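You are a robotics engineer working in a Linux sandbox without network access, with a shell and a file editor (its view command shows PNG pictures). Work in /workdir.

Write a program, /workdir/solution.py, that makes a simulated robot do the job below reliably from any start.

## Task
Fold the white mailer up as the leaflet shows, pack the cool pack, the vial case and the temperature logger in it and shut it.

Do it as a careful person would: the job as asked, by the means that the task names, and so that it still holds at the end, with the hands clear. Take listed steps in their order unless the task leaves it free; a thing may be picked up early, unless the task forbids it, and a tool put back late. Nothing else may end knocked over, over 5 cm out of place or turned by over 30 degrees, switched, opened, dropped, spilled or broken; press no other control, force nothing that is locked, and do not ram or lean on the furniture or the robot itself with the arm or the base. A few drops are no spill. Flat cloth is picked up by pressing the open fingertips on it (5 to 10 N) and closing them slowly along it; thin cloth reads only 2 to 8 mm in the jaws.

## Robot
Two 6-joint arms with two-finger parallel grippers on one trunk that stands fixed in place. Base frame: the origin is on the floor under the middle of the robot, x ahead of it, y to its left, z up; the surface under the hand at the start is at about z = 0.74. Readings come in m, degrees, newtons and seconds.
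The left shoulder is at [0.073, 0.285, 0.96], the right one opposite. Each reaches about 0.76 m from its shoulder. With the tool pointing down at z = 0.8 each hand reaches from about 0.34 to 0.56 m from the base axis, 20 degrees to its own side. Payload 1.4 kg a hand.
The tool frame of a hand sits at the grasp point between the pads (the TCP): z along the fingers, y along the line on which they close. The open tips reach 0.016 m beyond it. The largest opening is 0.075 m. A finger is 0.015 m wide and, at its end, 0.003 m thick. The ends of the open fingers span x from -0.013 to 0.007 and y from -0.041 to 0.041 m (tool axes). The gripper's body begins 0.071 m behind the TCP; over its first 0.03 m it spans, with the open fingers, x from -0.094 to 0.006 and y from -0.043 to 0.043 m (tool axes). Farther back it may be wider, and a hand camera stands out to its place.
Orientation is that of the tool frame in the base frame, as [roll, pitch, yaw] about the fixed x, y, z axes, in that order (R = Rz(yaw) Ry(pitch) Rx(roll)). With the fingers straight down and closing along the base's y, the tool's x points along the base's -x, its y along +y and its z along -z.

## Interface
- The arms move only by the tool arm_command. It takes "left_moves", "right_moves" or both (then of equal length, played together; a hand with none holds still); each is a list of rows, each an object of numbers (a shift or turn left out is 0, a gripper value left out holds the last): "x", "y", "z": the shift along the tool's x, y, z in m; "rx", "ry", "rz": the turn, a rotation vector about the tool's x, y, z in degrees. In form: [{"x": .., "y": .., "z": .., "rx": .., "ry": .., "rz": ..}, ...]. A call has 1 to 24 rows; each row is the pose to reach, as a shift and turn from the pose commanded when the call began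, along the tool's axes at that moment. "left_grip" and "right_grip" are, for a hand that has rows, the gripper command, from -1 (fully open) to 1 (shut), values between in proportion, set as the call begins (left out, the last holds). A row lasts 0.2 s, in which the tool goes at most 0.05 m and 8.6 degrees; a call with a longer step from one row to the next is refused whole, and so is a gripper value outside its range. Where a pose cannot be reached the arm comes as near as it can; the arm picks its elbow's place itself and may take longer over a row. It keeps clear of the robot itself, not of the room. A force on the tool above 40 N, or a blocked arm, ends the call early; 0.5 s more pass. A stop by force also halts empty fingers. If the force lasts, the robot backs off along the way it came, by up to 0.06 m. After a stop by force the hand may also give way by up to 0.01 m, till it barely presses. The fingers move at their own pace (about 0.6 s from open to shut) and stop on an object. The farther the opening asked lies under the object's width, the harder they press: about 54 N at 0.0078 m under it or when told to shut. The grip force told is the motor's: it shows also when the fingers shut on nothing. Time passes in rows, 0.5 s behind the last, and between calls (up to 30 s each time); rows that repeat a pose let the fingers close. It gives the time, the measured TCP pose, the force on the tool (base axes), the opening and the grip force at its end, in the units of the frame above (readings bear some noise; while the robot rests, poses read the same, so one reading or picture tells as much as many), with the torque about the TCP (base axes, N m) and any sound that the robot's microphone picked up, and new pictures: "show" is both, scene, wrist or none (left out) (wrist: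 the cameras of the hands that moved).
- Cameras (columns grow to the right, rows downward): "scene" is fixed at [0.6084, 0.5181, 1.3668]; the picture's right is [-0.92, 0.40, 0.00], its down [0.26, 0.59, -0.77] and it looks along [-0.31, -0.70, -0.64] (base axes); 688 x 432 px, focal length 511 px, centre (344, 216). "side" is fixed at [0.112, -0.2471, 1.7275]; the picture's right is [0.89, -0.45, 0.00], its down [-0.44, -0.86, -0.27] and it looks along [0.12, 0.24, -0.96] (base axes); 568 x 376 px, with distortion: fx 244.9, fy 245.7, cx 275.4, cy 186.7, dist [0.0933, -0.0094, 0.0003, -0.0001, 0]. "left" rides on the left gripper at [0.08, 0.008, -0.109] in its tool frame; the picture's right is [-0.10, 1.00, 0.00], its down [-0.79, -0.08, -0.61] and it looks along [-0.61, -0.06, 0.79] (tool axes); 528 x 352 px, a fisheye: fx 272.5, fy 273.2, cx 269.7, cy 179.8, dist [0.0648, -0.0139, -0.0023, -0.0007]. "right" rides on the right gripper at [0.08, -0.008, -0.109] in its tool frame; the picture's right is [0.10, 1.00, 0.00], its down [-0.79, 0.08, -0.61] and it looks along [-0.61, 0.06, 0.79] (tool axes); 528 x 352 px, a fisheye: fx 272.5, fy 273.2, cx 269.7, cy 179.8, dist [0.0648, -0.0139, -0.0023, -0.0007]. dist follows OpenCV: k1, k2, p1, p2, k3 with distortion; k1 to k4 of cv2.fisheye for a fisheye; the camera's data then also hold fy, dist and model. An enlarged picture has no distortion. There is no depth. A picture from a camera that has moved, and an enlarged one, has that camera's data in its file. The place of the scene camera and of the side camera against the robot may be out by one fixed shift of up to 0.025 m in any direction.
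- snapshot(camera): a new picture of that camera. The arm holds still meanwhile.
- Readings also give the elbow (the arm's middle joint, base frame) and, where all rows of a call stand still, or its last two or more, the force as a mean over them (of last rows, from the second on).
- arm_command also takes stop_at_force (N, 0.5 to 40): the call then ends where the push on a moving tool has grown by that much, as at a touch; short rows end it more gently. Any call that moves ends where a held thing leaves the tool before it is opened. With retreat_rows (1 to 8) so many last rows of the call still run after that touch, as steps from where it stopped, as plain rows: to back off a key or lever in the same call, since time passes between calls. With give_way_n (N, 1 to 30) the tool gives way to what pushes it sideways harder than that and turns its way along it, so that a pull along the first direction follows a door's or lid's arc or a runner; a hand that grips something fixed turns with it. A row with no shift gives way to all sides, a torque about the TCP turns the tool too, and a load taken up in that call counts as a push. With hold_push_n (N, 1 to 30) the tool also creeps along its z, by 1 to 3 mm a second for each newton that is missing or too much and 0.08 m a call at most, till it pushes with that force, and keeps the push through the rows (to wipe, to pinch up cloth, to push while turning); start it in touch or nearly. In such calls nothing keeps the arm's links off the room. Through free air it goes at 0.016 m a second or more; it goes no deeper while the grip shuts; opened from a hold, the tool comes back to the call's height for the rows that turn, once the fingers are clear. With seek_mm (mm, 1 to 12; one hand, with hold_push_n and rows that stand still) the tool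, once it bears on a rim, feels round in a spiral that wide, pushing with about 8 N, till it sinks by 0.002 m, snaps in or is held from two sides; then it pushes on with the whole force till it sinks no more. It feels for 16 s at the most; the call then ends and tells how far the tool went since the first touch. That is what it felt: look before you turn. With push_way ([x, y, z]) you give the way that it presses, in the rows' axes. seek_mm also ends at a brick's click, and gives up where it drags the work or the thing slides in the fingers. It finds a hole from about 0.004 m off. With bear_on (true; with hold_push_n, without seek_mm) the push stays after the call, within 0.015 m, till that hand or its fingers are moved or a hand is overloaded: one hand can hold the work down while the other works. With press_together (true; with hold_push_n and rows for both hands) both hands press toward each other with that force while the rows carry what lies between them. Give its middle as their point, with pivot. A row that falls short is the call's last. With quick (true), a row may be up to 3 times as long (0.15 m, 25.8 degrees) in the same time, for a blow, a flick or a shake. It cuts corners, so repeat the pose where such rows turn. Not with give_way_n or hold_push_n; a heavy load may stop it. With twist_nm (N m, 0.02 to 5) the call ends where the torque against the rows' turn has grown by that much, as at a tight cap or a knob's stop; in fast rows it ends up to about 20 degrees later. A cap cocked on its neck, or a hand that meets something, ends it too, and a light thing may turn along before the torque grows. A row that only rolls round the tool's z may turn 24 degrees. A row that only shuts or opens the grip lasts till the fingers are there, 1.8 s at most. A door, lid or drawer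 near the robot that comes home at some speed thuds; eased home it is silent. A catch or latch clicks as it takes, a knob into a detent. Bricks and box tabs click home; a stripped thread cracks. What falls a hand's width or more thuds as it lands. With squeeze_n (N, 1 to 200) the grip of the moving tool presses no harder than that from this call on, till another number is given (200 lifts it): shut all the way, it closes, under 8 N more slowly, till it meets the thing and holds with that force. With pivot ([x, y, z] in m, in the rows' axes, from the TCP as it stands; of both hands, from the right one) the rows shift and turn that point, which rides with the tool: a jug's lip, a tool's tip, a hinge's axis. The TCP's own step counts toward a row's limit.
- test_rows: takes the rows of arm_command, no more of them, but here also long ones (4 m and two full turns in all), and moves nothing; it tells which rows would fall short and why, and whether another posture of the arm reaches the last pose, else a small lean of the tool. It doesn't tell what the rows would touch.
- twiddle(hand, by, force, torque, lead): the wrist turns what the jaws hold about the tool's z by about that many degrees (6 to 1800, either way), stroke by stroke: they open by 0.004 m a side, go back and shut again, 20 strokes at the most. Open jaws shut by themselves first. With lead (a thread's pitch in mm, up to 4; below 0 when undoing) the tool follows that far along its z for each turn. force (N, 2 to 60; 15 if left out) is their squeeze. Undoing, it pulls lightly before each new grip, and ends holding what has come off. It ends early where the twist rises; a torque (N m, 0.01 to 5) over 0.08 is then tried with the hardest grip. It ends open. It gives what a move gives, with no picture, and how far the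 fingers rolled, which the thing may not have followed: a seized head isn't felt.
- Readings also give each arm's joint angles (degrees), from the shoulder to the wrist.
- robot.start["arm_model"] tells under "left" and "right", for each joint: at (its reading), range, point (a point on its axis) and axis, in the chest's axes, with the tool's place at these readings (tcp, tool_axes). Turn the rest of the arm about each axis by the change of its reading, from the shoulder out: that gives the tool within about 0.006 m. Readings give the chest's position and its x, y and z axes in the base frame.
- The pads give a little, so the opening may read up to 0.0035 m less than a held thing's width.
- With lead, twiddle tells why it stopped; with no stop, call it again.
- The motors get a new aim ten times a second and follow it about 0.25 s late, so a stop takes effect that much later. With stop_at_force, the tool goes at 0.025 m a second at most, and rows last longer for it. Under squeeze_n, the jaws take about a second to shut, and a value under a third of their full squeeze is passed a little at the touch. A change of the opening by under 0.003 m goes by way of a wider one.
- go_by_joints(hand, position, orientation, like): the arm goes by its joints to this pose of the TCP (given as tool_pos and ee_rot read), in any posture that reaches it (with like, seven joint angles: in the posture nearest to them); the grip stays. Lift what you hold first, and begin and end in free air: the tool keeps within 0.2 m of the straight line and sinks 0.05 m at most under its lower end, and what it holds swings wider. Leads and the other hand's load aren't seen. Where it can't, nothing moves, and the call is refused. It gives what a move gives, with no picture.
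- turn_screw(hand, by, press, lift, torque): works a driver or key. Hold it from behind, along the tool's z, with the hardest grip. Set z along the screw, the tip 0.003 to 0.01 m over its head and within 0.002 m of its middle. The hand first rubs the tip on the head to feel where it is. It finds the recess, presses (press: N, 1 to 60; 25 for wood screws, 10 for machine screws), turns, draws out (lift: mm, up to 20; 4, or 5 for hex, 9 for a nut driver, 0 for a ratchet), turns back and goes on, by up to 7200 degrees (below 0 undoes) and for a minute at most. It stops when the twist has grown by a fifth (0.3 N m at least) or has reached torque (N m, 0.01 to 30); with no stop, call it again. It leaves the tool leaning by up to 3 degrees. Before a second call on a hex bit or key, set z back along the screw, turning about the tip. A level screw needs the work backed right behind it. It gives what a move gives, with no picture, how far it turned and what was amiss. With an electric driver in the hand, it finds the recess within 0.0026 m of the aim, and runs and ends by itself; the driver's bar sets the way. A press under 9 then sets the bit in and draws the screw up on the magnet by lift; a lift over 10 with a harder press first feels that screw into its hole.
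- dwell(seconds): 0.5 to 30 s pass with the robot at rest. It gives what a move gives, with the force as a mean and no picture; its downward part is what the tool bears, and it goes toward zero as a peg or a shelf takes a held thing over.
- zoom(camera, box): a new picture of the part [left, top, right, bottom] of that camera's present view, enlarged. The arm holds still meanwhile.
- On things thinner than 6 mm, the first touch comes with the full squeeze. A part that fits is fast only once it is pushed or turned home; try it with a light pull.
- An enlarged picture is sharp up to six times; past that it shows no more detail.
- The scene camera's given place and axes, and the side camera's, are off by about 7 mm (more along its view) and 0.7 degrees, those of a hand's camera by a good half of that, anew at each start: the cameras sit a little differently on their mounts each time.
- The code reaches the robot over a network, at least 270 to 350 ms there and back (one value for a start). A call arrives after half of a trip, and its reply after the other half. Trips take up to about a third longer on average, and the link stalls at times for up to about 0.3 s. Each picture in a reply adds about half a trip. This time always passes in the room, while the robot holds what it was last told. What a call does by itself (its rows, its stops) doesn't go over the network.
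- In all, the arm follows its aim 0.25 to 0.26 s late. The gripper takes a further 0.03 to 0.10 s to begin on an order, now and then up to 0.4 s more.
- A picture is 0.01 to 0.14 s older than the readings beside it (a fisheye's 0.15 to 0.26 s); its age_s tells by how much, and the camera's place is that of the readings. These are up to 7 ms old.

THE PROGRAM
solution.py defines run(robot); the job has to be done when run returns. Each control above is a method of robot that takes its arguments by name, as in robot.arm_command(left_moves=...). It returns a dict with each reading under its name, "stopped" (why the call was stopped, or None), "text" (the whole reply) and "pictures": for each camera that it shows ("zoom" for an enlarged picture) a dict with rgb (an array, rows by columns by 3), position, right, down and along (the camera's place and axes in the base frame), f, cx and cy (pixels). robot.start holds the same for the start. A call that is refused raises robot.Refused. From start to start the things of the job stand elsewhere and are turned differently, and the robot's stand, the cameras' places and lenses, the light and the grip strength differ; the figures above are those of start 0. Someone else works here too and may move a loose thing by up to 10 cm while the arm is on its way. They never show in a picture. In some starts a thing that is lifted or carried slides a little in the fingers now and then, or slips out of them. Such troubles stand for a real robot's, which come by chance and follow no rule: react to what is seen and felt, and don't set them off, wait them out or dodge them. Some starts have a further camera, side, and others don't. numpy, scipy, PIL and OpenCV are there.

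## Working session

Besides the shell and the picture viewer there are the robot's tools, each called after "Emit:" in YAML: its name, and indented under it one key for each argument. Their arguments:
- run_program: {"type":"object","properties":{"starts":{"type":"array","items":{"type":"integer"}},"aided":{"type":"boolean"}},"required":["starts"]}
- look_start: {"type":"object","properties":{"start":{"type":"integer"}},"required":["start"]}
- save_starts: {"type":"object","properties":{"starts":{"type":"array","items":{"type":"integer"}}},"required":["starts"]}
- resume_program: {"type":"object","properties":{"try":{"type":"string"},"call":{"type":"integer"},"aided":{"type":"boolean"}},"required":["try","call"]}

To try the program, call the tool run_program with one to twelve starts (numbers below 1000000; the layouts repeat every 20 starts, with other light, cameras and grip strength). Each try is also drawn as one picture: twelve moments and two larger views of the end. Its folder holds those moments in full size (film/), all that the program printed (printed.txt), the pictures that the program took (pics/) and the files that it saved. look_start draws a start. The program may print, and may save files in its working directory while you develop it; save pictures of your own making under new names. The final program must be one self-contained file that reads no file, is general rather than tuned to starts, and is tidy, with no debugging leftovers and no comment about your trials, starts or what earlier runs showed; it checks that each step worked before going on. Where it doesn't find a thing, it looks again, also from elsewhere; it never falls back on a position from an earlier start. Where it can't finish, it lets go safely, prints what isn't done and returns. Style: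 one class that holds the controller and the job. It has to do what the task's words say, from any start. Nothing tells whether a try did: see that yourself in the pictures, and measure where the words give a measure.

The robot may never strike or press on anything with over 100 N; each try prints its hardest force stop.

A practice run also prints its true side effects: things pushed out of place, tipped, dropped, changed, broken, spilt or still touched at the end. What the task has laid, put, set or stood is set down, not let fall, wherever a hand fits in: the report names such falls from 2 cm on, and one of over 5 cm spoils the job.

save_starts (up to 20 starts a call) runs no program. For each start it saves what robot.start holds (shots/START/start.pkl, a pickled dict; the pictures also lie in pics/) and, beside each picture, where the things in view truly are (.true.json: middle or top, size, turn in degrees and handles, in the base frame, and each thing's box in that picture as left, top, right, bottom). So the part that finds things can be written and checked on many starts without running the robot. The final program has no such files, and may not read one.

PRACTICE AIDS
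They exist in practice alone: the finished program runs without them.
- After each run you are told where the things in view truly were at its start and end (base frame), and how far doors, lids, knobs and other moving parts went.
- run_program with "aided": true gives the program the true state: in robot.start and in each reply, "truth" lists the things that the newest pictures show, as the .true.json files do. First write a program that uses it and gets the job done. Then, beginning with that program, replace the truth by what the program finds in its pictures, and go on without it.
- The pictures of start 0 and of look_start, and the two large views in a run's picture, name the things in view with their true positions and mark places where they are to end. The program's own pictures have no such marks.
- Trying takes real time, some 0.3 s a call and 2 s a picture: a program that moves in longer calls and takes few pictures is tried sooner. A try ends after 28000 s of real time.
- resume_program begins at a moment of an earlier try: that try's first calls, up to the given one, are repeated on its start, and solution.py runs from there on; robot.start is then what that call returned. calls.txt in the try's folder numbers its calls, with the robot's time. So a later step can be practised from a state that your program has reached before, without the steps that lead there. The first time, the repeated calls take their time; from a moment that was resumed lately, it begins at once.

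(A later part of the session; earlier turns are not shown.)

```bash
cd /workdir && cat src/f_job.py src/z_run.py src/d_items.py
```

```text
    # ------------------------------------------------------------ the job

    def achieve(self, goal, done, expected, station, *action, tries=4):
        """Repeats an action, with a new look after each try, until its goal is seen to be reached."""
        for self.attempt in range(tries):
            if done():
                return
            try:
                self.bring_to(station)
                action[0](*action[1:])
            except (RuntimeError, self.robot.Refused) as trouble:
                print(f"Trying again for {goal}: {trouble}")
                self.clear_hands()
            self.look(expected)
        if not done():
            raise RuntimeError(f"gave up on {goal}")

    def beyond(self, angle, *names):
        return lambda: all(self.angles[name] >= angle for name in names)

    def side_angle(self, hand):
        return sum(self.angles[f"{hand} {name}"] for name in ("wall", "top", "inner"))

    def is_locked(self, hand):
        return self.side_angle(hand) > 245 and self.angles[hand + " wall"] > 82

    def prepare(self):
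        self.survey()
        flat = self.station(288, farthest=360)
        self.make_room(flat)
        self.look()
        self.bring_to(flat)
        self.calibrate(self.tour(CLOSE_UPS))

    def lift_lid(self):
        def attempt():
            prying = self.angles["right wing"] < 7 or tried[-2:] == [self.raise_lid] * 2
            tried.append(self.pry_wing if prying else self.raise_lid)
            tried[-1]()

        tried = []
        self.achieve("a lifted lid", self.beyond(30, "back"), {"back": 42, "right wing": 12},
                     self.station(288, farthest=360), attempt, tries=8)

    def pry_walls(self):
        self.achieve("a lifted front wall", self.beyond(4.5, "front"), {"front": 7}, self.station(0, 130, 402),
                     self.pry_front, tries=6)
        for hand in HANDS:
            self.achieve(f"a lifted {hand} side", lambda: self.side_angle(hand) > 9, {hand + " inner": 15},
                         self.station(farthest=402), self.pry_side, hand, tries=6)

    def raise_walls(self):
        for wall, station, action in (("front", self.station(farthest=402), self.fold_front),
                                      ("back", self.station(205), self.fold_back)):
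            expected = {wall: 88, f"left {wall} ear": -35, f"right {wall} ear": -35, "lid": self.angles["lid"]}
            self.achieve(f"an upright {wall} wall", self.beyond(80, wall), expected, station, action)

    def turn_ears(self):
        for hand in HANDS[::-1]:
            ears = [f"{hand} {wall} ear" for wall in WALLS]
            self.achieve(f"turned-in {hand} ears", self.beyond(EAR_ANGLE, *ears), dict.fromkeys([*ears, *WALLS], 85),
                         self.station(188), self.holding, self.fold_ears, hand)

    def lock_sides(self):
        for hand in HANDS:
            expected = dict.fromkeys([f"{hand} wall", f"{hand} top", f"{hand} inner", *WALLS], 88)
            self.achieve(f"a locked {hand} side", lambda: self.is_locked(hand), expected, self.station(),
                         self.holding, self.fold_side, hand)

    def pack_all(self):
        for name in SLOTS:
            self.achieve(f"a packed {name}", lambda: name in self.packed, {}, self.station(), self.pack, name, tries=6)

    def turn_flaps(self):
        for hand in HANDS:
            self.achieve(f"a folded {hand} wing", self.beyond(82, hand + " wing"), {hand + " wing": 88}, self.station(),
                         self.holding, self.fold_wing, hand)
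        self.achieve("a folded tuck flap", self.beyond(42, "tuck"), {"tuck": 50, "lid": self.angles["lid"]},
                     self.station(), self.holding, self.fold_tuck, "right")

    def shut(self):
        self.achieve("a shut lid", lambda: self.angles["back"] + self.angles["lid"] > 170, {"lid": 90, "tuck": 88},
                     self.station(), self.shut_lid, "right")

    def do_job(self):
        steps = {"making room": self.prepare, "lifting the lid": self.lift_lid, "lifting the walls' edges": self.pry_walls,
                 "raising the front and back walls": self.raise_walls, "turning the ears in": self.turn_ears,
                 "locking the side walls": self.lock_sides, "packing": self.pack_all,
                 "folding the wings and the tuck flap": self.turn_flaps, "shutting the lid": self.shut}
        for number, step in enumerate(steps.values()):
            try:
                step()
            except (RuntimeError, self.robot.Refused) as trouble:
                print(f"Stopped: {trouble}. Not done: {', '.join(list(steps)[number:])}.")
                self.clear_hands()
                return
        self.play({hand: [self.home(hand)] for hand in HANDS})
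        print("The mailer is folded, packed and shut.")


def run(robot):
    Packer(robot).do_job()

    # ------------------------------------------------------------ carrying the things

    def reachable(self, hand, tool):
        """Whether the hand can take this pose clear of the robot's plate, the table, the leaflet and the mailer."""
        balls, radius = apply(tool, HAND_BALLS[:, :3]), HAND_BALLS[:, 3]
        to_plate = np.linalg.norm(balls - np.clip(balls, *PLATFORM), axis=1) - 14
        to_leaflet = (self.far - balls[:, 0]) * cos(LEAFLET_LEAN) + (balls[:, 2] - TABLE) * sin(LEAFLET_LEAN)
        to_left = np.maximum(self.left + 20 - balls[:, 1], np.where(balls[:, 0] < self.far - 200, 99, 0))
        if (np.min([to_plate, to_leaflet, to_left, balls[:, 2] - TABLE - 10], 0) - radius).min() < 14:
            return False
        if self.angles["back"] > 60 and self.attempt < 4:  # brushing the soft lid is the last resort
            balls = unapply(self.box, balls)
            if min((np.linalg.norm(balls - np.clip(balls, *block), axis=1) - radius).min() for block in ERECTED) < 6:
                return False
        arm = self.arms[hand]
        joints, miss = solve_joints(arm, tool, arm.rest)
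        return miss < 1 and spare_turn(arm, joints) > 4 and joints[2] > 0.62

    def workable(self, hand, tool):
        return all(self.reachable(hand, shifted) for shifted in (tool, hovering(tool)))

    def can_take(self, hand, name, grasp):
        """Whether the hand can take this grasp, and there is room for its fingers."""
        tool = on_table(self.items[name]) @ grasp.tool
        fingers = apply(tool, grid([-12, 5], np.array([-1, 1]) * (grasp.opening / 2 + 4), [14]))
        crowded = any((np.abs(unapply(on_table(place), fingers))[:, :2] < ITEMS[other].size[:2] / 2 + 2).all(1).any()
                      for other, place in self.items.items() if other != name and other not in self.packed)
        return not crowded and self.workable(hand, tool)

    def choose_grasp(self, hand, name, grasps):
        return next((grasp for grasp in grasps if self.can_take(hand, name, grasp)), None)

    def travel(self, hand, tool):
        """Takes the open hand over the table to a pose, and looks from there."""
        goal, now = Way(tool, NO_PUSH, FINGERTIP), self.arms[hand].way
        path = [self.shifted(hand, max(0, TABLE + HOVER - now.pose[2, 3]) * UP), goal]
        joints, _ = solve_joints(self.arms[hand], tool, self.arms[hand].rest)
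        if self.angles["back"] > 60:
            path.insert(1, self.beside_lid(hand))
        elif abs(joints[5] - self.arms[hand].joints[5]) > 2.4:  # the short way round would pass the wrist's stop
            path.insert(1, self.way(hand, (380, 300, 110), tilt(15, 0), -U, frame=WORLD))
        return self.take_views({hand: path})[0]

    def sight_near(self, view, name):
        """Notes the thing's place from a close picture and tells how far that is from where it was thought."""
        before = self.items[name]
        sightings = [(np.linalg.norm(s.place[:2] - before[:2]), s) for saturation in (115, 80, 45)  # glare pales it
                     for s in sight_item(view, ITEMS[name], saturation) if saturation > 100 or s.distance < 250]
        distance, seen = min(sightings, key=lambda pair: pair[0] + 10 * pair[1].miss, default=(np.inf, None))
        if distance < 200:
            self.items[name] = np.array([*seen.place[:2], before[2] + (seen.place[2] - before[2] + 90) % 180 - 90])
        return distance

    def seek_item(self, name):
        """Looks for a thing all over the table, from more places if it isn't seen at first."""
        self.items.pop(name, None)
        for stops in (SURVEY[:1], SURVEY[1:4], SEARCH):
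            self.clear_hands()
            self.find_items(self.tour(stops), [name])
            if name in self.items:
                return
        raise RuntimeError(f"the {name} can't be found")

    def hand_for(self, name):
        return "left" if self.items[name][1] > 0 else "right"

    def step_aside(self, hand):
        self.move(hand, *self.detour(hand), self.way(hand, (340, 280, 160), -UP, -U, frame=WORLD))

    def pick(self, hand, name, grasps):
        """Looks at the thing from close by and lifts it. Gives the grasp, or None if none suits."""
        for _ in range(5):
            self.step_aside(OTHER[hand])
            grasp = self.choose_grasp(hand, name, grasps)
            if grasp is None:
                return None
            hover = hovering(on_table(self.items[name]) @ grasp.tool)
            moved = self.sight_near(self.travel(hand, hover), name)
            if moved > 200:
                self.seek_item(name)
            grasp = self.choose_grasp(hand, name, grasps) if moved < 25 else None
            if grasp is None or apart(hover, on_table(self.items[name]) @ grasp.tool)[1] > 25:
                continue
            way = Way(on_table(self.items[name]) @ grasp.tool, NO_PUSH, FINGERTIP)
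            self.move(hand, self.shifted(hand, 28 * UP, way), width=grasp.opening, hold=1)
            self.move(hand, way, step=12, hold=1)
            self.move(hand, way, width=0, hold=5, squeeze_n=ITEM_SQUEEZE)
            self.load = hand, name, grasp
            if self.has_load():
                self.move(hand, self.shifted(hand, CARRY * UP), step=15)
                return grasp
            self.release(hand, OPEN)
        raise RuntimeError(f"the {name} can't be gripped")

    def has_load(self):
        hand, _, grasp = self.load
        return abs(self.opening(hand) - grasp.width - 2) < 8

    def release(self, hand, width, leaving=HOVER * UP):
        self.load = None
        self.move(hand, self.shifted(hand, 0 * UP), width=width, hold=3, squeeze_n=200)
        self.move(hand, self.shifted(hand, leaving), step=25)

    def set_down(self, way, width, leaving=HOVER * UP, over=12):
        hand, name, _ = self.load
        if not self.has_load():
            raise RuntimeError(f"the {name} has slipped out of the fingers")
        self.move(hand, self.shifted(hand, over * UP, way), step=20)
        self.move(hand, way._replace(force=-2 * UP), step=8, hold=1)
        self.release(hand, width, leaving)

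    def put_back(self):
        """Returns a thing to where it lay, or notes that it is lost."""
        hand, name, grasp = self.load
        if not self.has_load():
            self.load = None
            del self.items[name]
            return
        way = Way(on_table(self.items[name]) @ grasp.tool, NO_PUSH, FINGERTIP)
        height = 88 if self.angles["front"] > 60 else CARRY
        rise = way.pose[2, 3] + height - self.arms[hand].way.pose[2, 3]
        self.move(hand, self.shifted(hand, rise * UP), *self.detour(hand, way.pose), self.shifted(hand, height * UP, way),
                  step=25)
        self.set_down(way, grasp.opening)

    def work_area(self, goal):
        """For each spot of the map, how far it is from what the blank and the hands will sweep over."""
        outline = np.vstack([panel.outline for panel in PANELS.values()])
        outline, last = np.c_[outline, np.zeros(len(outline))], np.array([WORK_X + 10, goal[1], 0])
        return distances([np.vstack([apply(on_table(place), outline) for place in np.linspace(*ends, 8)])
                          for ends in ((self.place, goal), (goal + (-10, 15, 4), last + (0, 15, 4)),
                                       (goal - (10, 15, 4), last - (0, 15, 4)))]
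                         + [apply(on_table(goal), grid([130, 265], [-260, 0], [0])),
                            apply(on_table(last), grid([-65, 90], [-360, 360], [0]))])

    def parking_places(self, hand, name, area):
        """Free places beside the work, the handiest first."""
        spots = grid(MAP_X, MAP_Y)[((area > 50) & (self.room > 48)).ravel()]
        for other, place in self.items.items():
            if other != name and other not in self.packed:
                spots = spots[np.linalg.norm(spots - place[:2], axis=1) > 100]
        cost = (np.linalg.norm(spots - (450, 400 * SIDE[hand]), axis=1)
                + 0.5 * np.linalg.norm(spots - self.items[name][:2], axis=1))
        spots = spots[np.argsort(cost)]
        spots = spots[np.sort(np.unique(spots // 25, axis=0, return_index=True)[1])[:60]]
        outward = np.degrees(np.arctan2(*(spots - self.arms[hand].points[0, :2]).T[::-1]))
        places = [np.array([*spot, yaw + twist]) for spot, yaw in zip(spots, outward) for twist in (0, 180, 30, 210, -30, 150)]
        return [place for place in places if margin(name, place, area) > 13]

    def can_carry(self, hand, name, grasp, place):
        start, goal = (Way(on_table(end) @ grasp.tool, NO_PUSH, FINGERTIP) for end in (self.items[name], place))
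        return self.workable(hand, goal.pose) and all(
            self.reachable(hand, pose(CARRY * UP) @ between(start, goal, share).pose) for share in (0.5, 0.25, 0.75))

    def plan_parking(self, name, places):
        """A grasp and a place to carry the thing to, where possible one from which it can be packed."""
        hand = self.hand_for(name)
        grasps = list(itertools.islice((g for g in any_grasps(name) if self.can_take(hand, name, g)), 0, 48, 4))
        handy = (place for place in places
                 if any(self.workable(hand, on_table(place) @ grasp.tool) for grasp in packing_grasps(name)))
        return next(((grasp, place) for place in itertools.chain(handy, places) for grasp in grasps
                     if self.can_carry(hand, name, grasp, place)), None) if grasps else None

    def park(self, name, area):
        """Takes a thing to a free place outside an area."""
        hand = self.hand_for(name)
        places = self.parking_places(hand, name, area)
        if not places:
            raise RuntimeError(f"there is no free place for the {name}")
        plan = self.plan_parking(name, places)
        if plan is None or self.attempt % 4 == 3:
            self.drag(hand, name, places)
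        elif self.pick(hand, name, [plan[0]]):
            grasp, place = plan
            way = Way(on_table(place) @ grasp.tool, NO_PUSH, FINGERTIP)
            self.move(hand, self.shifted(hand, CARRY * UP, way), step=25)
            self.items[name] = place
            self.set_down(way, grasp.opening)
        if self.sight_near(self.take_views({hand: [self.arms[hand].way]})[0], name) > 200:
            self.seek_item(name)

    def drag(self, hand, name, places):
        """Presses on a thing that can't be gripped where it lies, and draws it some way toward one of these places."""
        def on_top(z, x, shift=NO_PUSH):
            spot = np.array([*self.items[name][:2], ITEMS[name].size[2] + 2]) + shift
            return self.way(hand, spot * [1, SIDE[hand], 1], z, x, -DRAG_PUSH * UP, frame=WORLD)

        pulls = [unit([*(place - self.items[name])[:2] + 0.01, 0]) for place in places]
        others = [place[:2] - self.items[name][:2] for other, place in self.items.items() if other != name]
        pull = next((pull for pull in pulls if all(np.linalg.norm(to - DRAG * pull[:2]) > 80 for to in others)), pulls[0])
        stances = ((tilt(front, out), x) for front in (0, -20, 20, -35, 35) for out in (0, 20, -20) for x in (-U, V, -V))
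        z, x = next(((z, x) for z, x in stances if all(self.workable(hand, on_top(z, x, shift).pose)
                                                       for shift in (NO_PUSH, DRAG * pull))), (None, None))
        if z is None:
            raise RuntimeError(f"there is no way to move the {name}")
        self.step_aside(OTHER[hand])
        if self.sight_near(self.travel(hand, hovering(on_top(z, x).pose)), name) < 25:
            self.bear(hand, on_top(z, x), 0, 35)
            self.move(hand, on_top(z, x, DRAG * pull), step=10, hold=1)
            self.move(hand, *self.lifting(hand, HOVER))
            self.items[name][:2] += DRAG * pull[:2]

    def clear_hands(self):
        """Sets down what is carried, lets go, backs both hands off along their fingers and lifts them."""
        def try_to(action, *arguments, **options):
            try:
                action(*arguments, **options)
            except (RuntimeError, self.robot.Refused) as trouble:
                print("While letting go:", trouble)

        if self.load:
            try_to(self.put_back)
        self.load = None
        busy = [hand for hand, arm in self.arms.items() if arm.way.pose[2, 3] < TABLE + 100 or arm.width < OPEN]
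        for hand in busy:
            try_to(self.move, hand, Way(self.measured(hand), NO_PUSH, FINGERTIP), hold=2, squeeze_n=200,
                   width=min(OPEN, self.opening(hand) + 20))
        for hand in busy:
            fingers = self.arms[hand].way.pose[:3, 2]
            try_to(self.move, hand, self.shifted(hand, 50 * UP - 30 * fingers + 8 * SIDE[hand] * V))

    def make_room(self, goal):
        """Moves the things that lie where the blank and the hands will be."""
        area = self.work_area(goal)
        for _ in range(14):
            for name in set(ITEMS) - set(self.items):
                self.seek_item(name)
            names = [name for name in ITEMS if margin(name, self.items[name], area) < 4]
            if not names:
                return
            try:
                names.sort(key=lambda name: -abs(self.items[name][1]))
                self.park(names[self.attempt // 2 % len(names)], area)
            except (RuntimeError, self.robot.Refused) as trouble:
                print("Trying again:", trouble)
                self.attempt += 1
                self.clear_hands()
        raise RuntimeError("the things can't be moved out of the way")

    # ------------------------------------------------------------ sliding the mailer

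    def slide(self, goal):
        """Slides the mailer toward a place. Each hand presses on the card, or grips its side wall if that's finished."""
        start, box = self.place.copy(), self.box
        shift = np.array([*(goal[:2] - start[:2]), np.clip((goal[2] - start[2] + 180) % 360 - 180, -40, 40)])
        gripping = [hand for hand in HANDS if self.is_locked(hand)]

        def touching(hand, share, height, force):
            moved, side = on_table(start + share * shift), SIDE[hand]
            if hand in gripping:
                way = self.gripping(hand, -10, 38 + 1.3 * height, 9.6, 30)
                return Way(moved @ np.linalg.inv(box) @ way.pose, 0.4 * force, way.point)
            walled = max(self.angles[wall] for wall in WALLS) > 60
            spot = (0, 135 * side) if walled else 82 * ray(90 * side - start[2] - shift[2] / 2)
            point = (apply(moved, (*spot, 6 + height)) - TABLE * UP) * [1, side, 1]
            return self.way(hand, point, tilt(np.interp(point[0], [240, 330], [0, 16]), 34), V, force, frame=WORLD)

        def together(*steps):
            return {hand: [touching(hand, *step) for step in steps] for hand in HANDS}

        wide, push = {hand: 40 * (hand in gripping) for hand in HANDS}, -SLIDE_PUSH * UP
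        self.play(together((0, 50, NO_PUSH)), wide, squeeze_n=200)
        self.play(together((0, 12, NO_PUSH)), hold=1)
        self.play(together((0, 0, NO_PUSH), (0, 0, push)), step=7, hold=1)
        if gripping:
            self.play(together((0, 0, push)), dict.fromkeys(HANDS, 0), hold=4, squeeze_n=30)
        paths = together(*((share, 0, push) for share in (0, 0.25, 0.5, 0.75, 1)))
        for hand, path in paths.items():
            pull = path[-1].pose[:3, 3] - path[0].pose[:3, 3]
            pull *= 0.5 * abs(path[0].force[2]) / max(np.linalg.norm(pull), 6)
            paths[hand] = [way._replace(force=way.force + pull) for way in path]
        self.play(paths, step=11, hold=1)
        rest = {hand: Way(self.measured(hand), NO_PUSH, FINGERTIP) for hand in HANDS}
        if gripping:
            self.play({hand: [rest[hand]] for hand in HANDS}, wide, hold=3, squeeze_n=200)
        self.play({hand: [rest[hand], self.shifted(hand, 55 * UP, rest[hand])] for hand in HANDS})
        self.place = start + shift

    def station(self, behind=0, before=0, farthest=WORK_X):
        """The place for a step that needs so much room behind the base's middle and so much table before it."""
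        return np.array([max(min(farthest, self.far - behind), self.near + before), min(0, self.left - 445), 0])

    def bring_to(self, goal):
        """Slides the mailer until it lies at the goal, unless a leaning side or lid leaves nothing to hold it by."""
        for count in range(7):
            self.place[2] = (self.place[2] + 180) % 360 - 180
            leaning = self.angles["lid"] > 20 or any(15 < self.angles[hand + " wall"] < 80 for hand in HANDS)
            slack = np.array([10, 20, 4]) * (1.6 if count > 3 or all(map(self.is_locked, HANDS)) else 1)
            if leaning or (np.abs(self.place - goal) < slack).all():
                return
            self.slide(goal)
            self.look()
        raise RuntimeError("the mailer doesn't slide into place")
```

```bash
cd /workdir && cat src/c_control.py src/b_course.py
```

```text
# ---------------------------------------------------------------- the controller and the job

WORLD = on_table((0, 0, 0))
WORK_X = 395.0  # both hands reach every fold while the base's middle lies here
MAP_STEP = 5.0
MAP_X, MAP_Y = np.arange(100, 900, MAP_STEP), np.arange(-600, 600, MAP_STEP)
NO_PUSH = np.zeros(3)
LEAFLET_LEAN = 22
HOVER, CARRY = 65.0, 28.0  # heights for looking at a thing and for carrying it over the others
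ITEM_SQUEEZE = 20
SLIDE_PUSH = 7.0
DRAG, DRAG_PUSH = 65.0, 5.0
# Fingertip places over the table, with the tool's z and x: for an overview, and leaning as the folds do.
SURVEY = (((290, 150, 200), tilt(0, 0), -U),
          ((380, 140, 170), tilt(0, 8), V),
          ((420, 200, 220), tilt(14, 0), -U),
          ((400, 290, 190), tilt(0, -10), -U * 0.3 - V),
          ((330, 130, 120), tilt(0, 20), V - U))
SEARCH = (((270, 330, 170), tilt(0, 0), -U),
          ((330, 380, 190), tilt(0, -12), -V),
          ((500, 340, 180), tilt(22, 0), -U),
          ((480, 160, 180), tilt(20, 10), V - U))
CLOSE_UPS = (((350, 140, 70), tilt(0, 0), -U),
             ((400, 120, 90), tilt(28, 40), -U),
             ((440, 130, 70), tilt(0, 52), -U),
             ((370, 110, 80), tilt(5, 35), V),
             ((340, 120, 80), tilt(28, 18), V))
# Where the hands' cameras watch the mailer from, what they aim at, and the share of its edges that has to be found.
LOOKOUTS = (((-130, 200, 235), (10, 60, 22), 0.45), ((-185, 150, 250), (10, 50, 40), 0.4),
            ((-70, 270, 270), (15, 50, 30), 0.3))


def hovering(tool):
    """The pose above a grasp from which the camera sees the thing and what lies round it."""
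    return pose(HOVER * UP - 45 * tool[:3, 2] * (1, 1, 0)) @ tool


def distances(shapes):
    """For each spot of the map, how far it is from the hulls of these sets of points."""
    clear = np.ones((len(MAP_X), len(MAP_Y)), np.uint8)
    for shape in shapes:
        cells = np.round((shape[:, [1, 0]] - [MAP_Y[0], MAP_X[0]]) / MAP_STEP).astype(np.int32)
        cv2.fillConvexPoly(clear, cv2.convexHull(cells), 0)
    return MAP_STEP * cv2.distanceTransform(clear, cv2.DIST_L2, 5)


def margin(name, place, area):
    """How far a thing that lies at this place keeps out of an area, given as a map of distances."""
    cells = (item_corners(ITEMS[name].size, place)[:, :2] - [MAP_X[0], MAP_Y[0]]) / MAP_STEP
    cells = np.clip(np.round(cells).astype(int), 0, np.array(area.shape) - 1)
    return area[cells[:, 0], cells[:, 1]].min()


class Packer:
    """Drives both arms and does the job. A step that fails raises RuntimeError."""

    def __init__(self, robot):
        self.robot = robot
        self.reply = robot.start
        self.arms = {hand: make_arm(robot.start, hand) for hand in HANDS}
        for hand, arm in self.arms.items():
            arm.rest = solve_joints(arm, pose((380, 300 * SIDE[hand], 830), axes(-UP, -U)), arm.joints)[0]
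        self.place = np.zeros(3)  # x, y and yaw of the mailer
        self.angles = dict.fromkeys(HINGES, 0.0)
        self.items = {}  # x, y and yaw of each thing that lies on the table
        self.blank_sightings = []  # a list of camera poses for each place in which the flat blank has lain
        self.fingertips = {hand: [] for hand in HANDS}
        self.room, self.near, self.far, self.left = None, -np.inf, np.inf, np.inf  # the free table
        self.packed = set()
        self.adrift = set(HANDS)
        self.load = None  # hand, name and grasp while a thing is carried
        self.attempt = 0  # how often the present step has been tried
        self.clicked = False  # whether a tab was heard to go home

    # ------------------------------------------------------------ moving

    @property
    def box(self):
        return on_table(self.place)

    def way(self, hand, position, z, x, force=NO_PUSH, finger=None, width=0.0, frame=None):
        """A waypoint of the fingertips in the mailer's frame, mirrored so that v > 0 is the hand's own side.

        With finger, it is the pad of the finger on that side that is placed, for jaws open by width.
        """
        frame = self.box if frame is None else frame
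        mirror = np.array([1, SIDE[hand], 1])
        rotation = axes(mirror * z, mirror * x)
        across = 0 if finger is None else np.sign(rotation[:, 1] @ (mirror * finger)) * width / 2
        point = FINGERTIP + across * V
        return Way(frame @ pose(mirror * position - rotation @ point, rotation),
                   frame[:3, :3] @ (mirror * force), point)

    def measured(self, hand):
        arm, joints = self.arms[hand], read_joints(self.reply, hand)
        return tool_pose(arm, joints - FLEX * (arm.sent - joints))

    def tip(self, hand, tool=None):
        """Where the last waypoint's point has got to, or lies for this tool pose, in the mirrored mailer frame."""
        tool = self.measured(hand) if tool is None else tool
        return unapply(self.box, apply(tool, self.arms[hand].way.point)) * [1, SIDE[hand], 1]

    def lag(self, hand):
        return self.tip(hand, self.arms[hand].way.pose) - self.tip(hand)

    def opening(self, hand):
        return 1000 * self.reply[hand + "_gripper_width"]

    def softness(self, hand, direction):
        """By how many mm the pushing point gives way along a direction for each newton."""
        arm = self.arms[hand]
        direction = self.box[:3, :3] @ (direction * [1, SIDE[hand], 1])
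        return np.sum((levers(arm, arm.joints, arm.way.point) @ direction) ** 2 * (1 + FLEX) / STIFFNESS)

    def plan(self, paths, step, twist, hold):
        """Cuts the hands' paths into rows; a row holds waypoint, joints and command of each hand."""
        now, rows = {hand: self.arms[hand].way for hand in paths}, []
        for leg in range(max(map(len, paths.values()))):
            goal, count = {hand: path[min(leg, len(path) - 1)] for hand, path in paths.items()}, 1
            for hand in paths:
                distance, angle = apart(now[hand].pose, goal[hand].pose)
                load = np.linalg.norm(now[hand].force - goal[hand].force)
                count = max(count, int(np.ceil(max((distance + 4 * load) / step, (angle + 1.3 * load) / twist))))
            rows += [{hand: between(now[hand], goal[hand], (k + 1) / count) for hand in paths} for k in range(count)]
            now = goal
        for hand in paths:
            arm = self.arms[hand]
            joints = arm.joints
            for row in rows:
                way = row[hand]
                joints, miss = solve_joints(arm, way.pose, joints)
                if miss > 8 or spare_turn(arm, joints) < -8:
                    raise RuntimeError(f"the {hand} hand can't reach that far")
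                give = levers(arm, joints + arm.errors[:6], way.point) @ way.force * (1 + FLEX) / STIFFNESS
                row[hand] = way, joints, np.clip(joints + give, *(arm.limits + [0.01, -0.01]).T)
        return rows + [rows[-1]] * hold

    def next_rows(self, rows):
        """Takes one call's rows from the list, with more put in where the command would step too far."""
        sent, taken = {hand: self.arms[hand].sent for hand in rows[0]}, []
        while rows and len(taken) < 24:
            row = rows[0]
            steps = [apart(*(chain(self.arms[hand], joints)[0] for joints in (sent[hand], row[hand][2])))
                     for hand in row]
            excess = np.max(np.array(steps) / [48, 8.3])
            if excess > 1:
                row = {hand: (way, joints, sent[hand] + (goal - sent[hand]) * 0.85 / excess)
                       for hand, (way, joints, goal) in row.items()}
            else:
                rows.pop(0)
            taken.append(row)
            sent = {hand: row[hand][2] for hand in row}
        return taken

    def send(self, rows, options):
        moves = {}
        for hand in rows[0]:
            arm = self.arms[hand]
            origin = np.linalg.inv(chain(arm, arm.sent)[0])
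            shifts = [origin @ chain(arm, row[hand][2])[0] for row in rows]
            moves[hand + "_moves"] = [
                dict(zip(("x", "y", "z", "rx", "ry", "rz"),
                         np.r_[shift[:3, 3] / 1000, np.degrees(rotvec(shift[:3, :3]))].tolist())) for shift in shifts]
        self.reply = self.robot.arm_command(**moves, **options)
        self.clicked |= "click" in str(self.reply.get("heard"))
        for hand, (way, joints, sent) in rows[-1].items():
            self.arms[hand].way, self.arms[hand].joints, self.arms[hand].sent = way, joints, sent

    def play(self, paths, widths=None, step=30, twist=7, hold=0, show=None, **options):
        """Moves the hands along their paths together. The jaws set out for their widths at the start."""
        rows = self.plan(paths, step, twist, hold)
        for hand, width in (widths or {}).items():
            self.arms[hand].width = width
            options[hand + "_grip"] = float(np.clip(1 - 2 * width / OPEN, -1, 1))
        restarts = 0
        while rows:
            taken = self.next_rows(rows)
            self.send(taken, {**options, "show": show} if show and not rows else options)
            stopped = self.reply["stopped"]
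            short = [hand for hand in paths if f"{hand} hand out of reach" in self.reply["text"]]
            for hand in HANDS if stopped else short:
                self.arms[hand].sent = read_joints(self.reply, hand)
                self.adrift.add(hand)
            if stopped and "left the tool" in stopped and not self.load and restarts < 3:
                restarts += 1  # springy card sets this stop off as well
                rows = taken[int(stopped.split("row ")[1].split()[0]) - 1:] + rows
                for hand in paths:
                    if 20 < self.arms[hand].width < OPEN - 5:
                        options[hand + "_grip"] = float(max(1 - 2 * (self.opening(hand) + 3.5) / OPEN, -1))
                for hand in set(HANDS) - set(paths):
                    self.play({hand: [self.arms[hand].way]})
            elif stopped or short:
                for hand in HANDS if stopped else short:
                    arm = self.arms[hand]
                    arm.joints, arm.way = arm.sent, Way(self.measured(hand), NO_PUSH, arm.way.point)
                raise RuntimeError(stopped or f"the {short[0]} hand fell short of its pose")

    def anchor(self):
        """Commands the poses that are read, since a stop leaves the commands that all shifts count from unknown."""
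        for hand in HANDS:
            if hand in self.adrift:
                self.arms[hand].sent = read_joints(self.reply, hand)
                self.reply = self.robot.go_by_joints(
                    hand=hand, position=list(self.reply[hand + "_tool_pos"]), orientation=list(self.reply[hand + "_ee_rot"]),
                    like=list(self.reply[hand + "_joint angles"]))
                self.adrift.remove(hand)

    def move(self, hand, *path, width=None, **options):
        self.play({hand: path}, None if width is None else {hand: width}, **options)

    def shifted(self, hand, shift, way=None):
        """The hand's waypoint without its push, shifted in the base frame."""
        way = way or self.arms[hand].way
        return Way(pose(shift) @ way.pose, NO_PUSH, way.point)

    def settle(self, hand, way, along=(1, 1, 1), within=0.7):
        """Goes to a waypoint and makes up for what friction leaves along these axes."""
        self.move(hand, way, hold=1)
        for _ in range(2):
            miss = (apply(way.pose, way.point) - apply(self.measured(hand), way.point)) * along
            if np.linalg.norm(miss) > within:
                self.move(hand, self.shifted(hand, 0.8 * miss)._replace(force=way.force), hold=1)

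    def lifting(self, hand, height):
        return [self.shifted(hand, 0 * UP), self.shifted(hand, height * UP)]

    def nearby(self, nearest):
        """A frame at the mailer, or as near to it as leaves both hands room, square to the robot."""
        return on_table((*np.clip(self.place[:2], (nearest, -130), (430, 70)), 0))

    def home(self, hand):
        return self.way(hand, (-70, 250, 150), -UP, V - U, frame=self.nearby(370))

    def beside_lid(self, hand):
        return self.way(hand, (0, 270, 110), tilt(15, 0), -U, frame=self.nearby(380))

    def detour(self, hand, *tools):
        """The waypoint that leads round the upright lid, if the hand or one of these poses lies beyond it."""
        beyond = any(unapply(self.box, tool[:3, 3])[0] > 45 for tool in (self.arms[hand].way.pose, *tools))
        return [self.beside_lid(hand)] if beyond and self.angles["back"] > 60 else []

    # ------------------------------------------------------------ looking

    def aimed(self, hand, eye, target):
        """The waypoint at which the hand's camera sits at eye and sees the target above the fingers."""
        rotation = axes(np.array(target, float) - eye, -UP) @ turn(V, np.radians(21))
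        return self.way(hand, eye + rotation @ (-81, 0, 125), rotation[:, 2], rotation[:, 0], frame=self.nearby(290))

    def view(self, hand):
        arm, joints = self.arms[hand], read_joints(self.reply, hand)
        return make_view(self.reply["pictures"][hand], hand, joints, tool_pose(arm, joints) @ camera_mount(arm))

    def take_views(self, paths):
        self.play(paths, dict.fromkeys(paths, OPEN), step=45, twist=8, hold=2, show="wrist")
        views = [self.view(hand) for hand in paths]
        self.anchor()
        return views

    def tour(self, stops):
        """Pictures of both hands from each of these fingertip places and leans over the table."""
        views = []
        for position, z, x in stops:
            ways = {hand: self.way(hand, position, z, x, frame=WORLD) for hand in HANDS}
            views += self.take_views({hand: [*self.detour(hand, way.pose), way] for hand, way in ways.items()})
        return views

    def sight_blank(self, view, place):
        """The camera's pose against the flat blank, with a matrix that weighs an error in that pose."""
        place, _ = search_mailer([view], place, self.angles, 40, 9)
        fit = fit_mailer([view], place, self.angles, 1e-3, {}, (20, 6), (10, 8, 6, 4, 3, 3, 2, 2))
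        if fit.met < 50 or fit.share < 0.5:
            return None
        spread = 0.2 * fit.covariance[3:, 3:] + np.diag([0.8] * 3 + [0.17] * 3) ** 2
        return SimpleNamespace(hand=view.hand, joints=view.joints, weight=np.linalg.inv(np.linalg.cholesky(spread)),
                               camera=np.linalg.inv(on_table(place)) @ fit.cameras[0])

    def calibrate(self, views):
        """Fits the errors of both arms, and the blank's place, to all pictures of the flat blank, if it's seen."""
        sightings = [s for s in (self.sight_blank(view, self.place) for view in views) if s]
        if min(sum(s.hand == hand for s in sightings) for hand in HANDS) < 2:
            return False
        self.blank_sightings.append((self.place, sightings))
        tips = {}
        for view in views:
            guesses = project(view, fingertip_points(), self.arms[view.hand].mount)
            self.fingertips[view.hand].append([find_fingertip(view, guess) for guess in guesses])
            tips[view.hand] = sight_lines(view, np.ma.median(np.ma.masked_invalid(self.fingertips[view.hand]), 0)
                                          .filled(np.nan))
        count = len(ARM_SPREAD)

        def misses(x):
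            result = []
            for hand, errors in zip(HANDS, x[:2 * count].reshape(2, -1)):
                self.arms[hand].errors = errors * ARM_SPREAD
                lines = unapply(camera_mount(self.arms[hand]), fingertip_points())
                lines /= np.linalg.norm(lines, axis=1, keepdims=True)
                result += [errors, np.nan_to_num(lines - tips[hand]).ravel() / 0.001]
            for place, (_, group) in zip(x[2 * count:].reshape(-1, 3), self.blank_sightings):
                for seen in group:
                    arm = self.arms[seen.hand]
                    miss = np.linalg.inv(on_table(place) @ seen.camera) @ tool_pose(arm, seen.joints) @ camera_mount(arm)
                    miss = seen.weight @ np.r_[miss[:3, 3], np.degrees(rotvec(miss[:3, :3]))]
                    result.append(miss / (1 + miss @ miss / 40) ** 0.25)
            return np.concatenate(result)

        first = [self.arms[hand].errors / ARM_SPREAD for hand in HANDS] + [place for place, _ in self.blank_sightings]
        best = least_squares(misses, np.concatenate(first), method="lm", ftol=1e-4).x
        misses(best)
        self.place = best[-3:]
        for view in views:
            view.camera = tool_pose(self.arms[view.hand], view.joints) @ camera_mount(self.arms[view.hand])
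        for arm in self.arms.values():
            arm.way = arm.way._replace(pose=tool_pose(arm, arm.joints))
        return True

    def find_items(self, views, names):
        """Takes for each thing the sighting that most views agree on."""
        for name in names:
            sightings = [s for view in views for s in sight_item(view, ITEMS[name]) if s.place[1] < self.left]
            if sightings:
                weights = np.array([1 / (1 + s.miss ** 2) / s.distance ** 2 for s in sightings])
                places = np.array([s.place for s in sightings])
                agree = np.linalg.norm(places[:, None, :2] - places[:, :2], axis=2) < 25
                self.items[name] = places[np.argmax(agree @ weights + weights)]

    def map_table(self, views):
        """Maps how much free table there is round each spot, and where it ends in front, behind and on the left."""
        cells = grid(MAP_X, MAP_Y, [TABLE]).reshape(len(MAP_X), len(MAP_Y), 3)
        free = np.any([sample(view.card, project(view, cells)) < -0.5 for view in views], 0)
        covered = panel_at(unapply(self.box, cells)) >= 0
        for place in self.items.values():
            covered |= np.linalg.norm(cells[..., :2] - place[:2], axis=2) < 45
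        free = (free | cv2.dilate(covered.astype(np.uint8), np.ones((5, 5))).astype(bool)).astype(np.uint8)
        free = cv2.morphologyEx(free, cv2.MORPH_CLOSE, np.ones((3, 3)))
        barred = MAP_X[free[:, np.abs(MAP_Y) < 140].mean(1) < 0.85]
        self.near = barred[barred < self.place[0]].max(initial=MAP_X[0])
        self.far = barred[barred > self.place[0] + 100].min(initial=MAP_X[-1])
        barred = MAP_Y[free[(MAP_X > max(self.near + 20, 230)) & (MAP_X < self.far - 20)].mean(0) < 0.88]
        self.left = barred[barred > 330].min(initial=MAP_Y[-1])
        free[:, MAP_Y >= self.left - 15] = 0
        self.room = MAP_STEP * cv2.distanceTransform(np.pad(free, 1), cv2.DIST_L2, 5)[1:-1, 1:-1]

    def survey(self):
        """Finds the blank, the things and the free table, and calibrates the arms."""
        self.anchor()
        views = []
        for stops in (SURVEY, SEARCH):
            views += self.tour(stops)
            self.place, _ = search_mailer(views[:4] if stops is SURVEY else views, (400, 0, 0), self.angles, 260, 180)
            if self.calibrate(views):
                break
        else:
            raise RuntimeError("the flat mailer can't be found")
        self.find_items(views, ITEMS)
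        self.map_table(views)

    def look(self, expected=None):
        """Finds the mailer's place and shape. The expected angles are tried beside those last seen."""
        views, expected = [], expected or {}
        fewest = 2 * len(LOOKOUTS) if expected.get("lid", 0) > 80 else 2  # a shut box shows few edges to one view
        for eye, target, share in LOOKOUTS:
            views += self.take_views({hand: [*self.detour(hand), self.aimed(hand, eye, target)] for hand in HANDS})
            for view in views[-2:]:
                add_evidence(view, self.place, self.near, self.far)
            if len(views) < fewest:
                continue
            fit = self.fit_state(views, expected)
            if fit.share > share:
                self.place, self.angles = fit.place, fit.angles
                for hand, wall in itertools.product(filter(self.is_locked, HANDS), WALLS):
                    self.angles[f"{hand} {wall} ear"] = 90.0  # hidden inside the wall
                self.packed |= {name for name in ITEMS if any(self.is_inside(view, ITEMS[name]) for view in views)}
                return
            expected = {**self.angles, **expected}
        raise RuntimeError("the mailer's shape can't be made out")

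    def is_inside(self, view, item):
        """Whether the picture shows a thing between the finished side walls."""
        outlines = [unapply(self.box, on_level(view, outline, 3 + item.size[2]))[:, :2].astype(np.float32)
                    for outline in colour_patches(view, item)]
        return all(map(self.is_locked, HANDS)) and any(
            (np.abs(outline).max(0) < (62, 92)).all() and cv2.contourArea(cv2.convexHull(outline)) > 400
            for outline in outlines)

    def fit_state(self, views, expected):
        guesses = [self.angles, {**self.angles, **expected}]
        if all(abs(self.angles[name] - angle) < 20 for name, angle in expected.items()):
            guesses.pop()
        fixed = {f"{hand} {part}" for hand in filter(self.is_locked, HANDS) for part in LOCKED_SIDE if part != "wall"}
        least = {name: min(self.angles[name], 90) - 25 for name in ("tuck", "left wing", "right wing")}
        return max((fit_shape(views, self.place, guess, expected, fixed, least) for guess in guesses),
                   key=lambda fit: fit.score)


# ---------------------------------------------------------------- the courses of the folds

# A flap is pushed round a point of its crease, from `flat` through `raised`, by fingers whose x axis is near x.
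# They touch it within its length and under its top, begin with `force` and end within `slack` of the goal. They
# follow a slip along the flap beyond `slip`. A row of the course gives for an angle the fingertips' distance from
# the crease, the hand's lean (as for tilt), the hardest push, a push toward the crease, and the next stride.
Fold = namedtuple("Fold", "crease flat raised x length top force slack slip course")
FRONT_WALL = Fold(np.array([-51.5, 28, 1.5]), -U, UP, V, 59, 99, 4.5, 2, 4,
                  [(20, 57, 30, 18, 8, 1.5, 20), (45, 57, 32, 18, 8, 0, 20), (80, 47, 33, 18, 8, 0, 20),
                   (130, 47, 33, 18, 8, 0, 20), (140, 47, 33, 18, 28, 0, 20)])
BACK_WALL = Fold(np.array([51.5, 50, 1.5]), U, UP, -U, 211, 6, 2, 1.5, 99,
                 [(40, 105, 16, 58, 3, 0.7, 20), (90, 85, 0, 58, 3.5, 0, 18), (105, 70, 0, 58, 5, 0, 15),
                  (130, 52, 3, 26, 8, -0.5, 10), (140, 50, 5, 20, 28, -1.5, 9)])
BACK_EAR_START = Fold(np.array([51.5, 90, 18]), V, -U, 0.1 * V - U, 48, 48, 1.2, 5, 99,
                      [(30, 37, 0, 54, 4, 0, 35), (100, 37, 18, 54, 4, 0, 35)])
BACK_EAR = Fold(np.array([51.5, 90, 22]), V, -U, V, 48, 48, 1, 3, 99,
                [(35, 37, 22, 45, 3, 0, 35), (100, 37, 30, 33, 3, 0, 35)])
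FRONT_EAR = Fold(np.array([-51.5, 90, 16]), V, U, V, 48, 48, 1.2, 3, 99,
                 [(0, 38, 18, 32, 4, 0, 35), (50, 38, 16, 39, 4, 0, 35), (120, 38, 0, 40, 3, 0, 35)])
WING = Fold(None, V, -U, -UP, 50, 999, 2.8, 8, 99, [(0, 39, 0, 68, 5, 0, 22)])
PRY_PUSH = 22.0
PRY_VARIANTS = ((0.42, 3), (0.3, 0), (0.42, 6), (0.18, 0))  # the outer finger's share of the push, and extra squeeze
EAR_ANGLE = 72
WALL_TOP = np.array([93.4, 60.5])  # v and w of an upright side wall's upper crease
# Rolling a side over: the top strip's angle, the finger's distance from it, the hand's lean, the push and the drag.
# A push close to the narrow strip folds that strip; one farther out would fold the inner wall alone.
ROLLING = ((20, 8, 42, 7, 0), (40, 8, 42, 7, 1), (60, 10, 42, 6, 2), (80, 12, 38, 6, 3), (95, 14, 32, 6, 3.5),
           (105, 16, 25, 6, 3.5))
# Latching it: the hand's lean, the push and the squeeze.
LATCHING = ((-8, 4, 14), (-15, 6, 14), (-21, 9, 14), (-25, 12, 14))
LOCKED_SIDE = {"wall": 89.5, "top": 86.0, "inner": 94.0, "front ear": 89.5, "back ear": 89.5}
# Where each thing is lowered (v), where it is slid to, and the hand's roll that keeps the fingers off the side wall.
SLOTS = {"cool pack": (38, 38, 7), "vial case": (-18, -4, 0), "temperature logger": (-52, -52, -8)}
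# Shutting the lid: its angle from flat, the tuck flap's angle, the front finger's distance from the flap's crease,
# and whether the rear finger bears on the lid's back. Once the flap is bent enough, the hand turns with the lid.
SHUTTING = ((86, 55, 40, False), (95, 64, 40, False), (105, 73, 40, False), (115, 80, 39, False), (123, 86, 38, False),
            (130, 93, 36, True), (136, 103, 34, True), (141, 111, 32, True), (144, 114, 31.5, True),
            (148, 114, 31.5, True), (152, 114, 31.5, True), (157, 114, 31.5, True))
# Pressing it home with the rear finger: the lid's angle, the hand's lean, the jaws' width and the push.
PRESSING = ((161, 20, 47, 4.5), (166, 11, 55, 4.5), (171, 4, 64, 5), (180, 4, 72, 7), (180, 4, 72, 12))


def course(fold, angle):
    angles, *columns = np.transpose(fold.course)
    return [np.interp(angle, angles, column) for column in columns]


def heading(fold, angle):
    return fold.flat * cos(angle) + fold.raised * sin(angle)


def lid_point(lid, back, distance=99.6):
    """The u and w of a point on the lid, by the lid's and the back wall's angles from flat."""
    return (51.5, 1.5) + 59 * ray(back) + distance * ray(lid)


def tuck_push(lid, tuck, radius, caged, rest):
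    """The front finger's place, the hand's lean, the jaws' width and the push that hold lid and flap at these angles.

    The creases are slack at the angles in `rest`.
    """
    back = np.interp(lid, [86, 95], [85, 90])
    hinge, edge = lid_point(lid, back, 0), lid_point(lid, back)
    outside, width = ray(lid + tuck - 90), 41 if caged else 50
    spot = edge + radius * ray(lid + tuck) + 1.5 * outside
    depth = 1.5 - (spot - hinge) @ ray(lid - 90)
    lean = max(9, lid - 90 - np.degrees(np.arccos(depth / width)) + (0 if caged else 6))
    moments = np.clip([3.3 * (tuck - rest[1]), 12 * (lid - rest[0])], 0, [160, 170])  # N mm
    push = np.linalg.solve([(spot - pivot)[::-1] * (-1, 1) for pivot in (edge, hinge)], moments)
    front = moments[0] / radius
    rear = (moments[1] - front * (radius + 99.6 * cos(tuck))) / ((spot + width * ray(lean) - hinge) @ ray(lid))
    return spot, lean, width, -front * outside - rear * ray(lid - 90) if caged and rear > 0 else push
```

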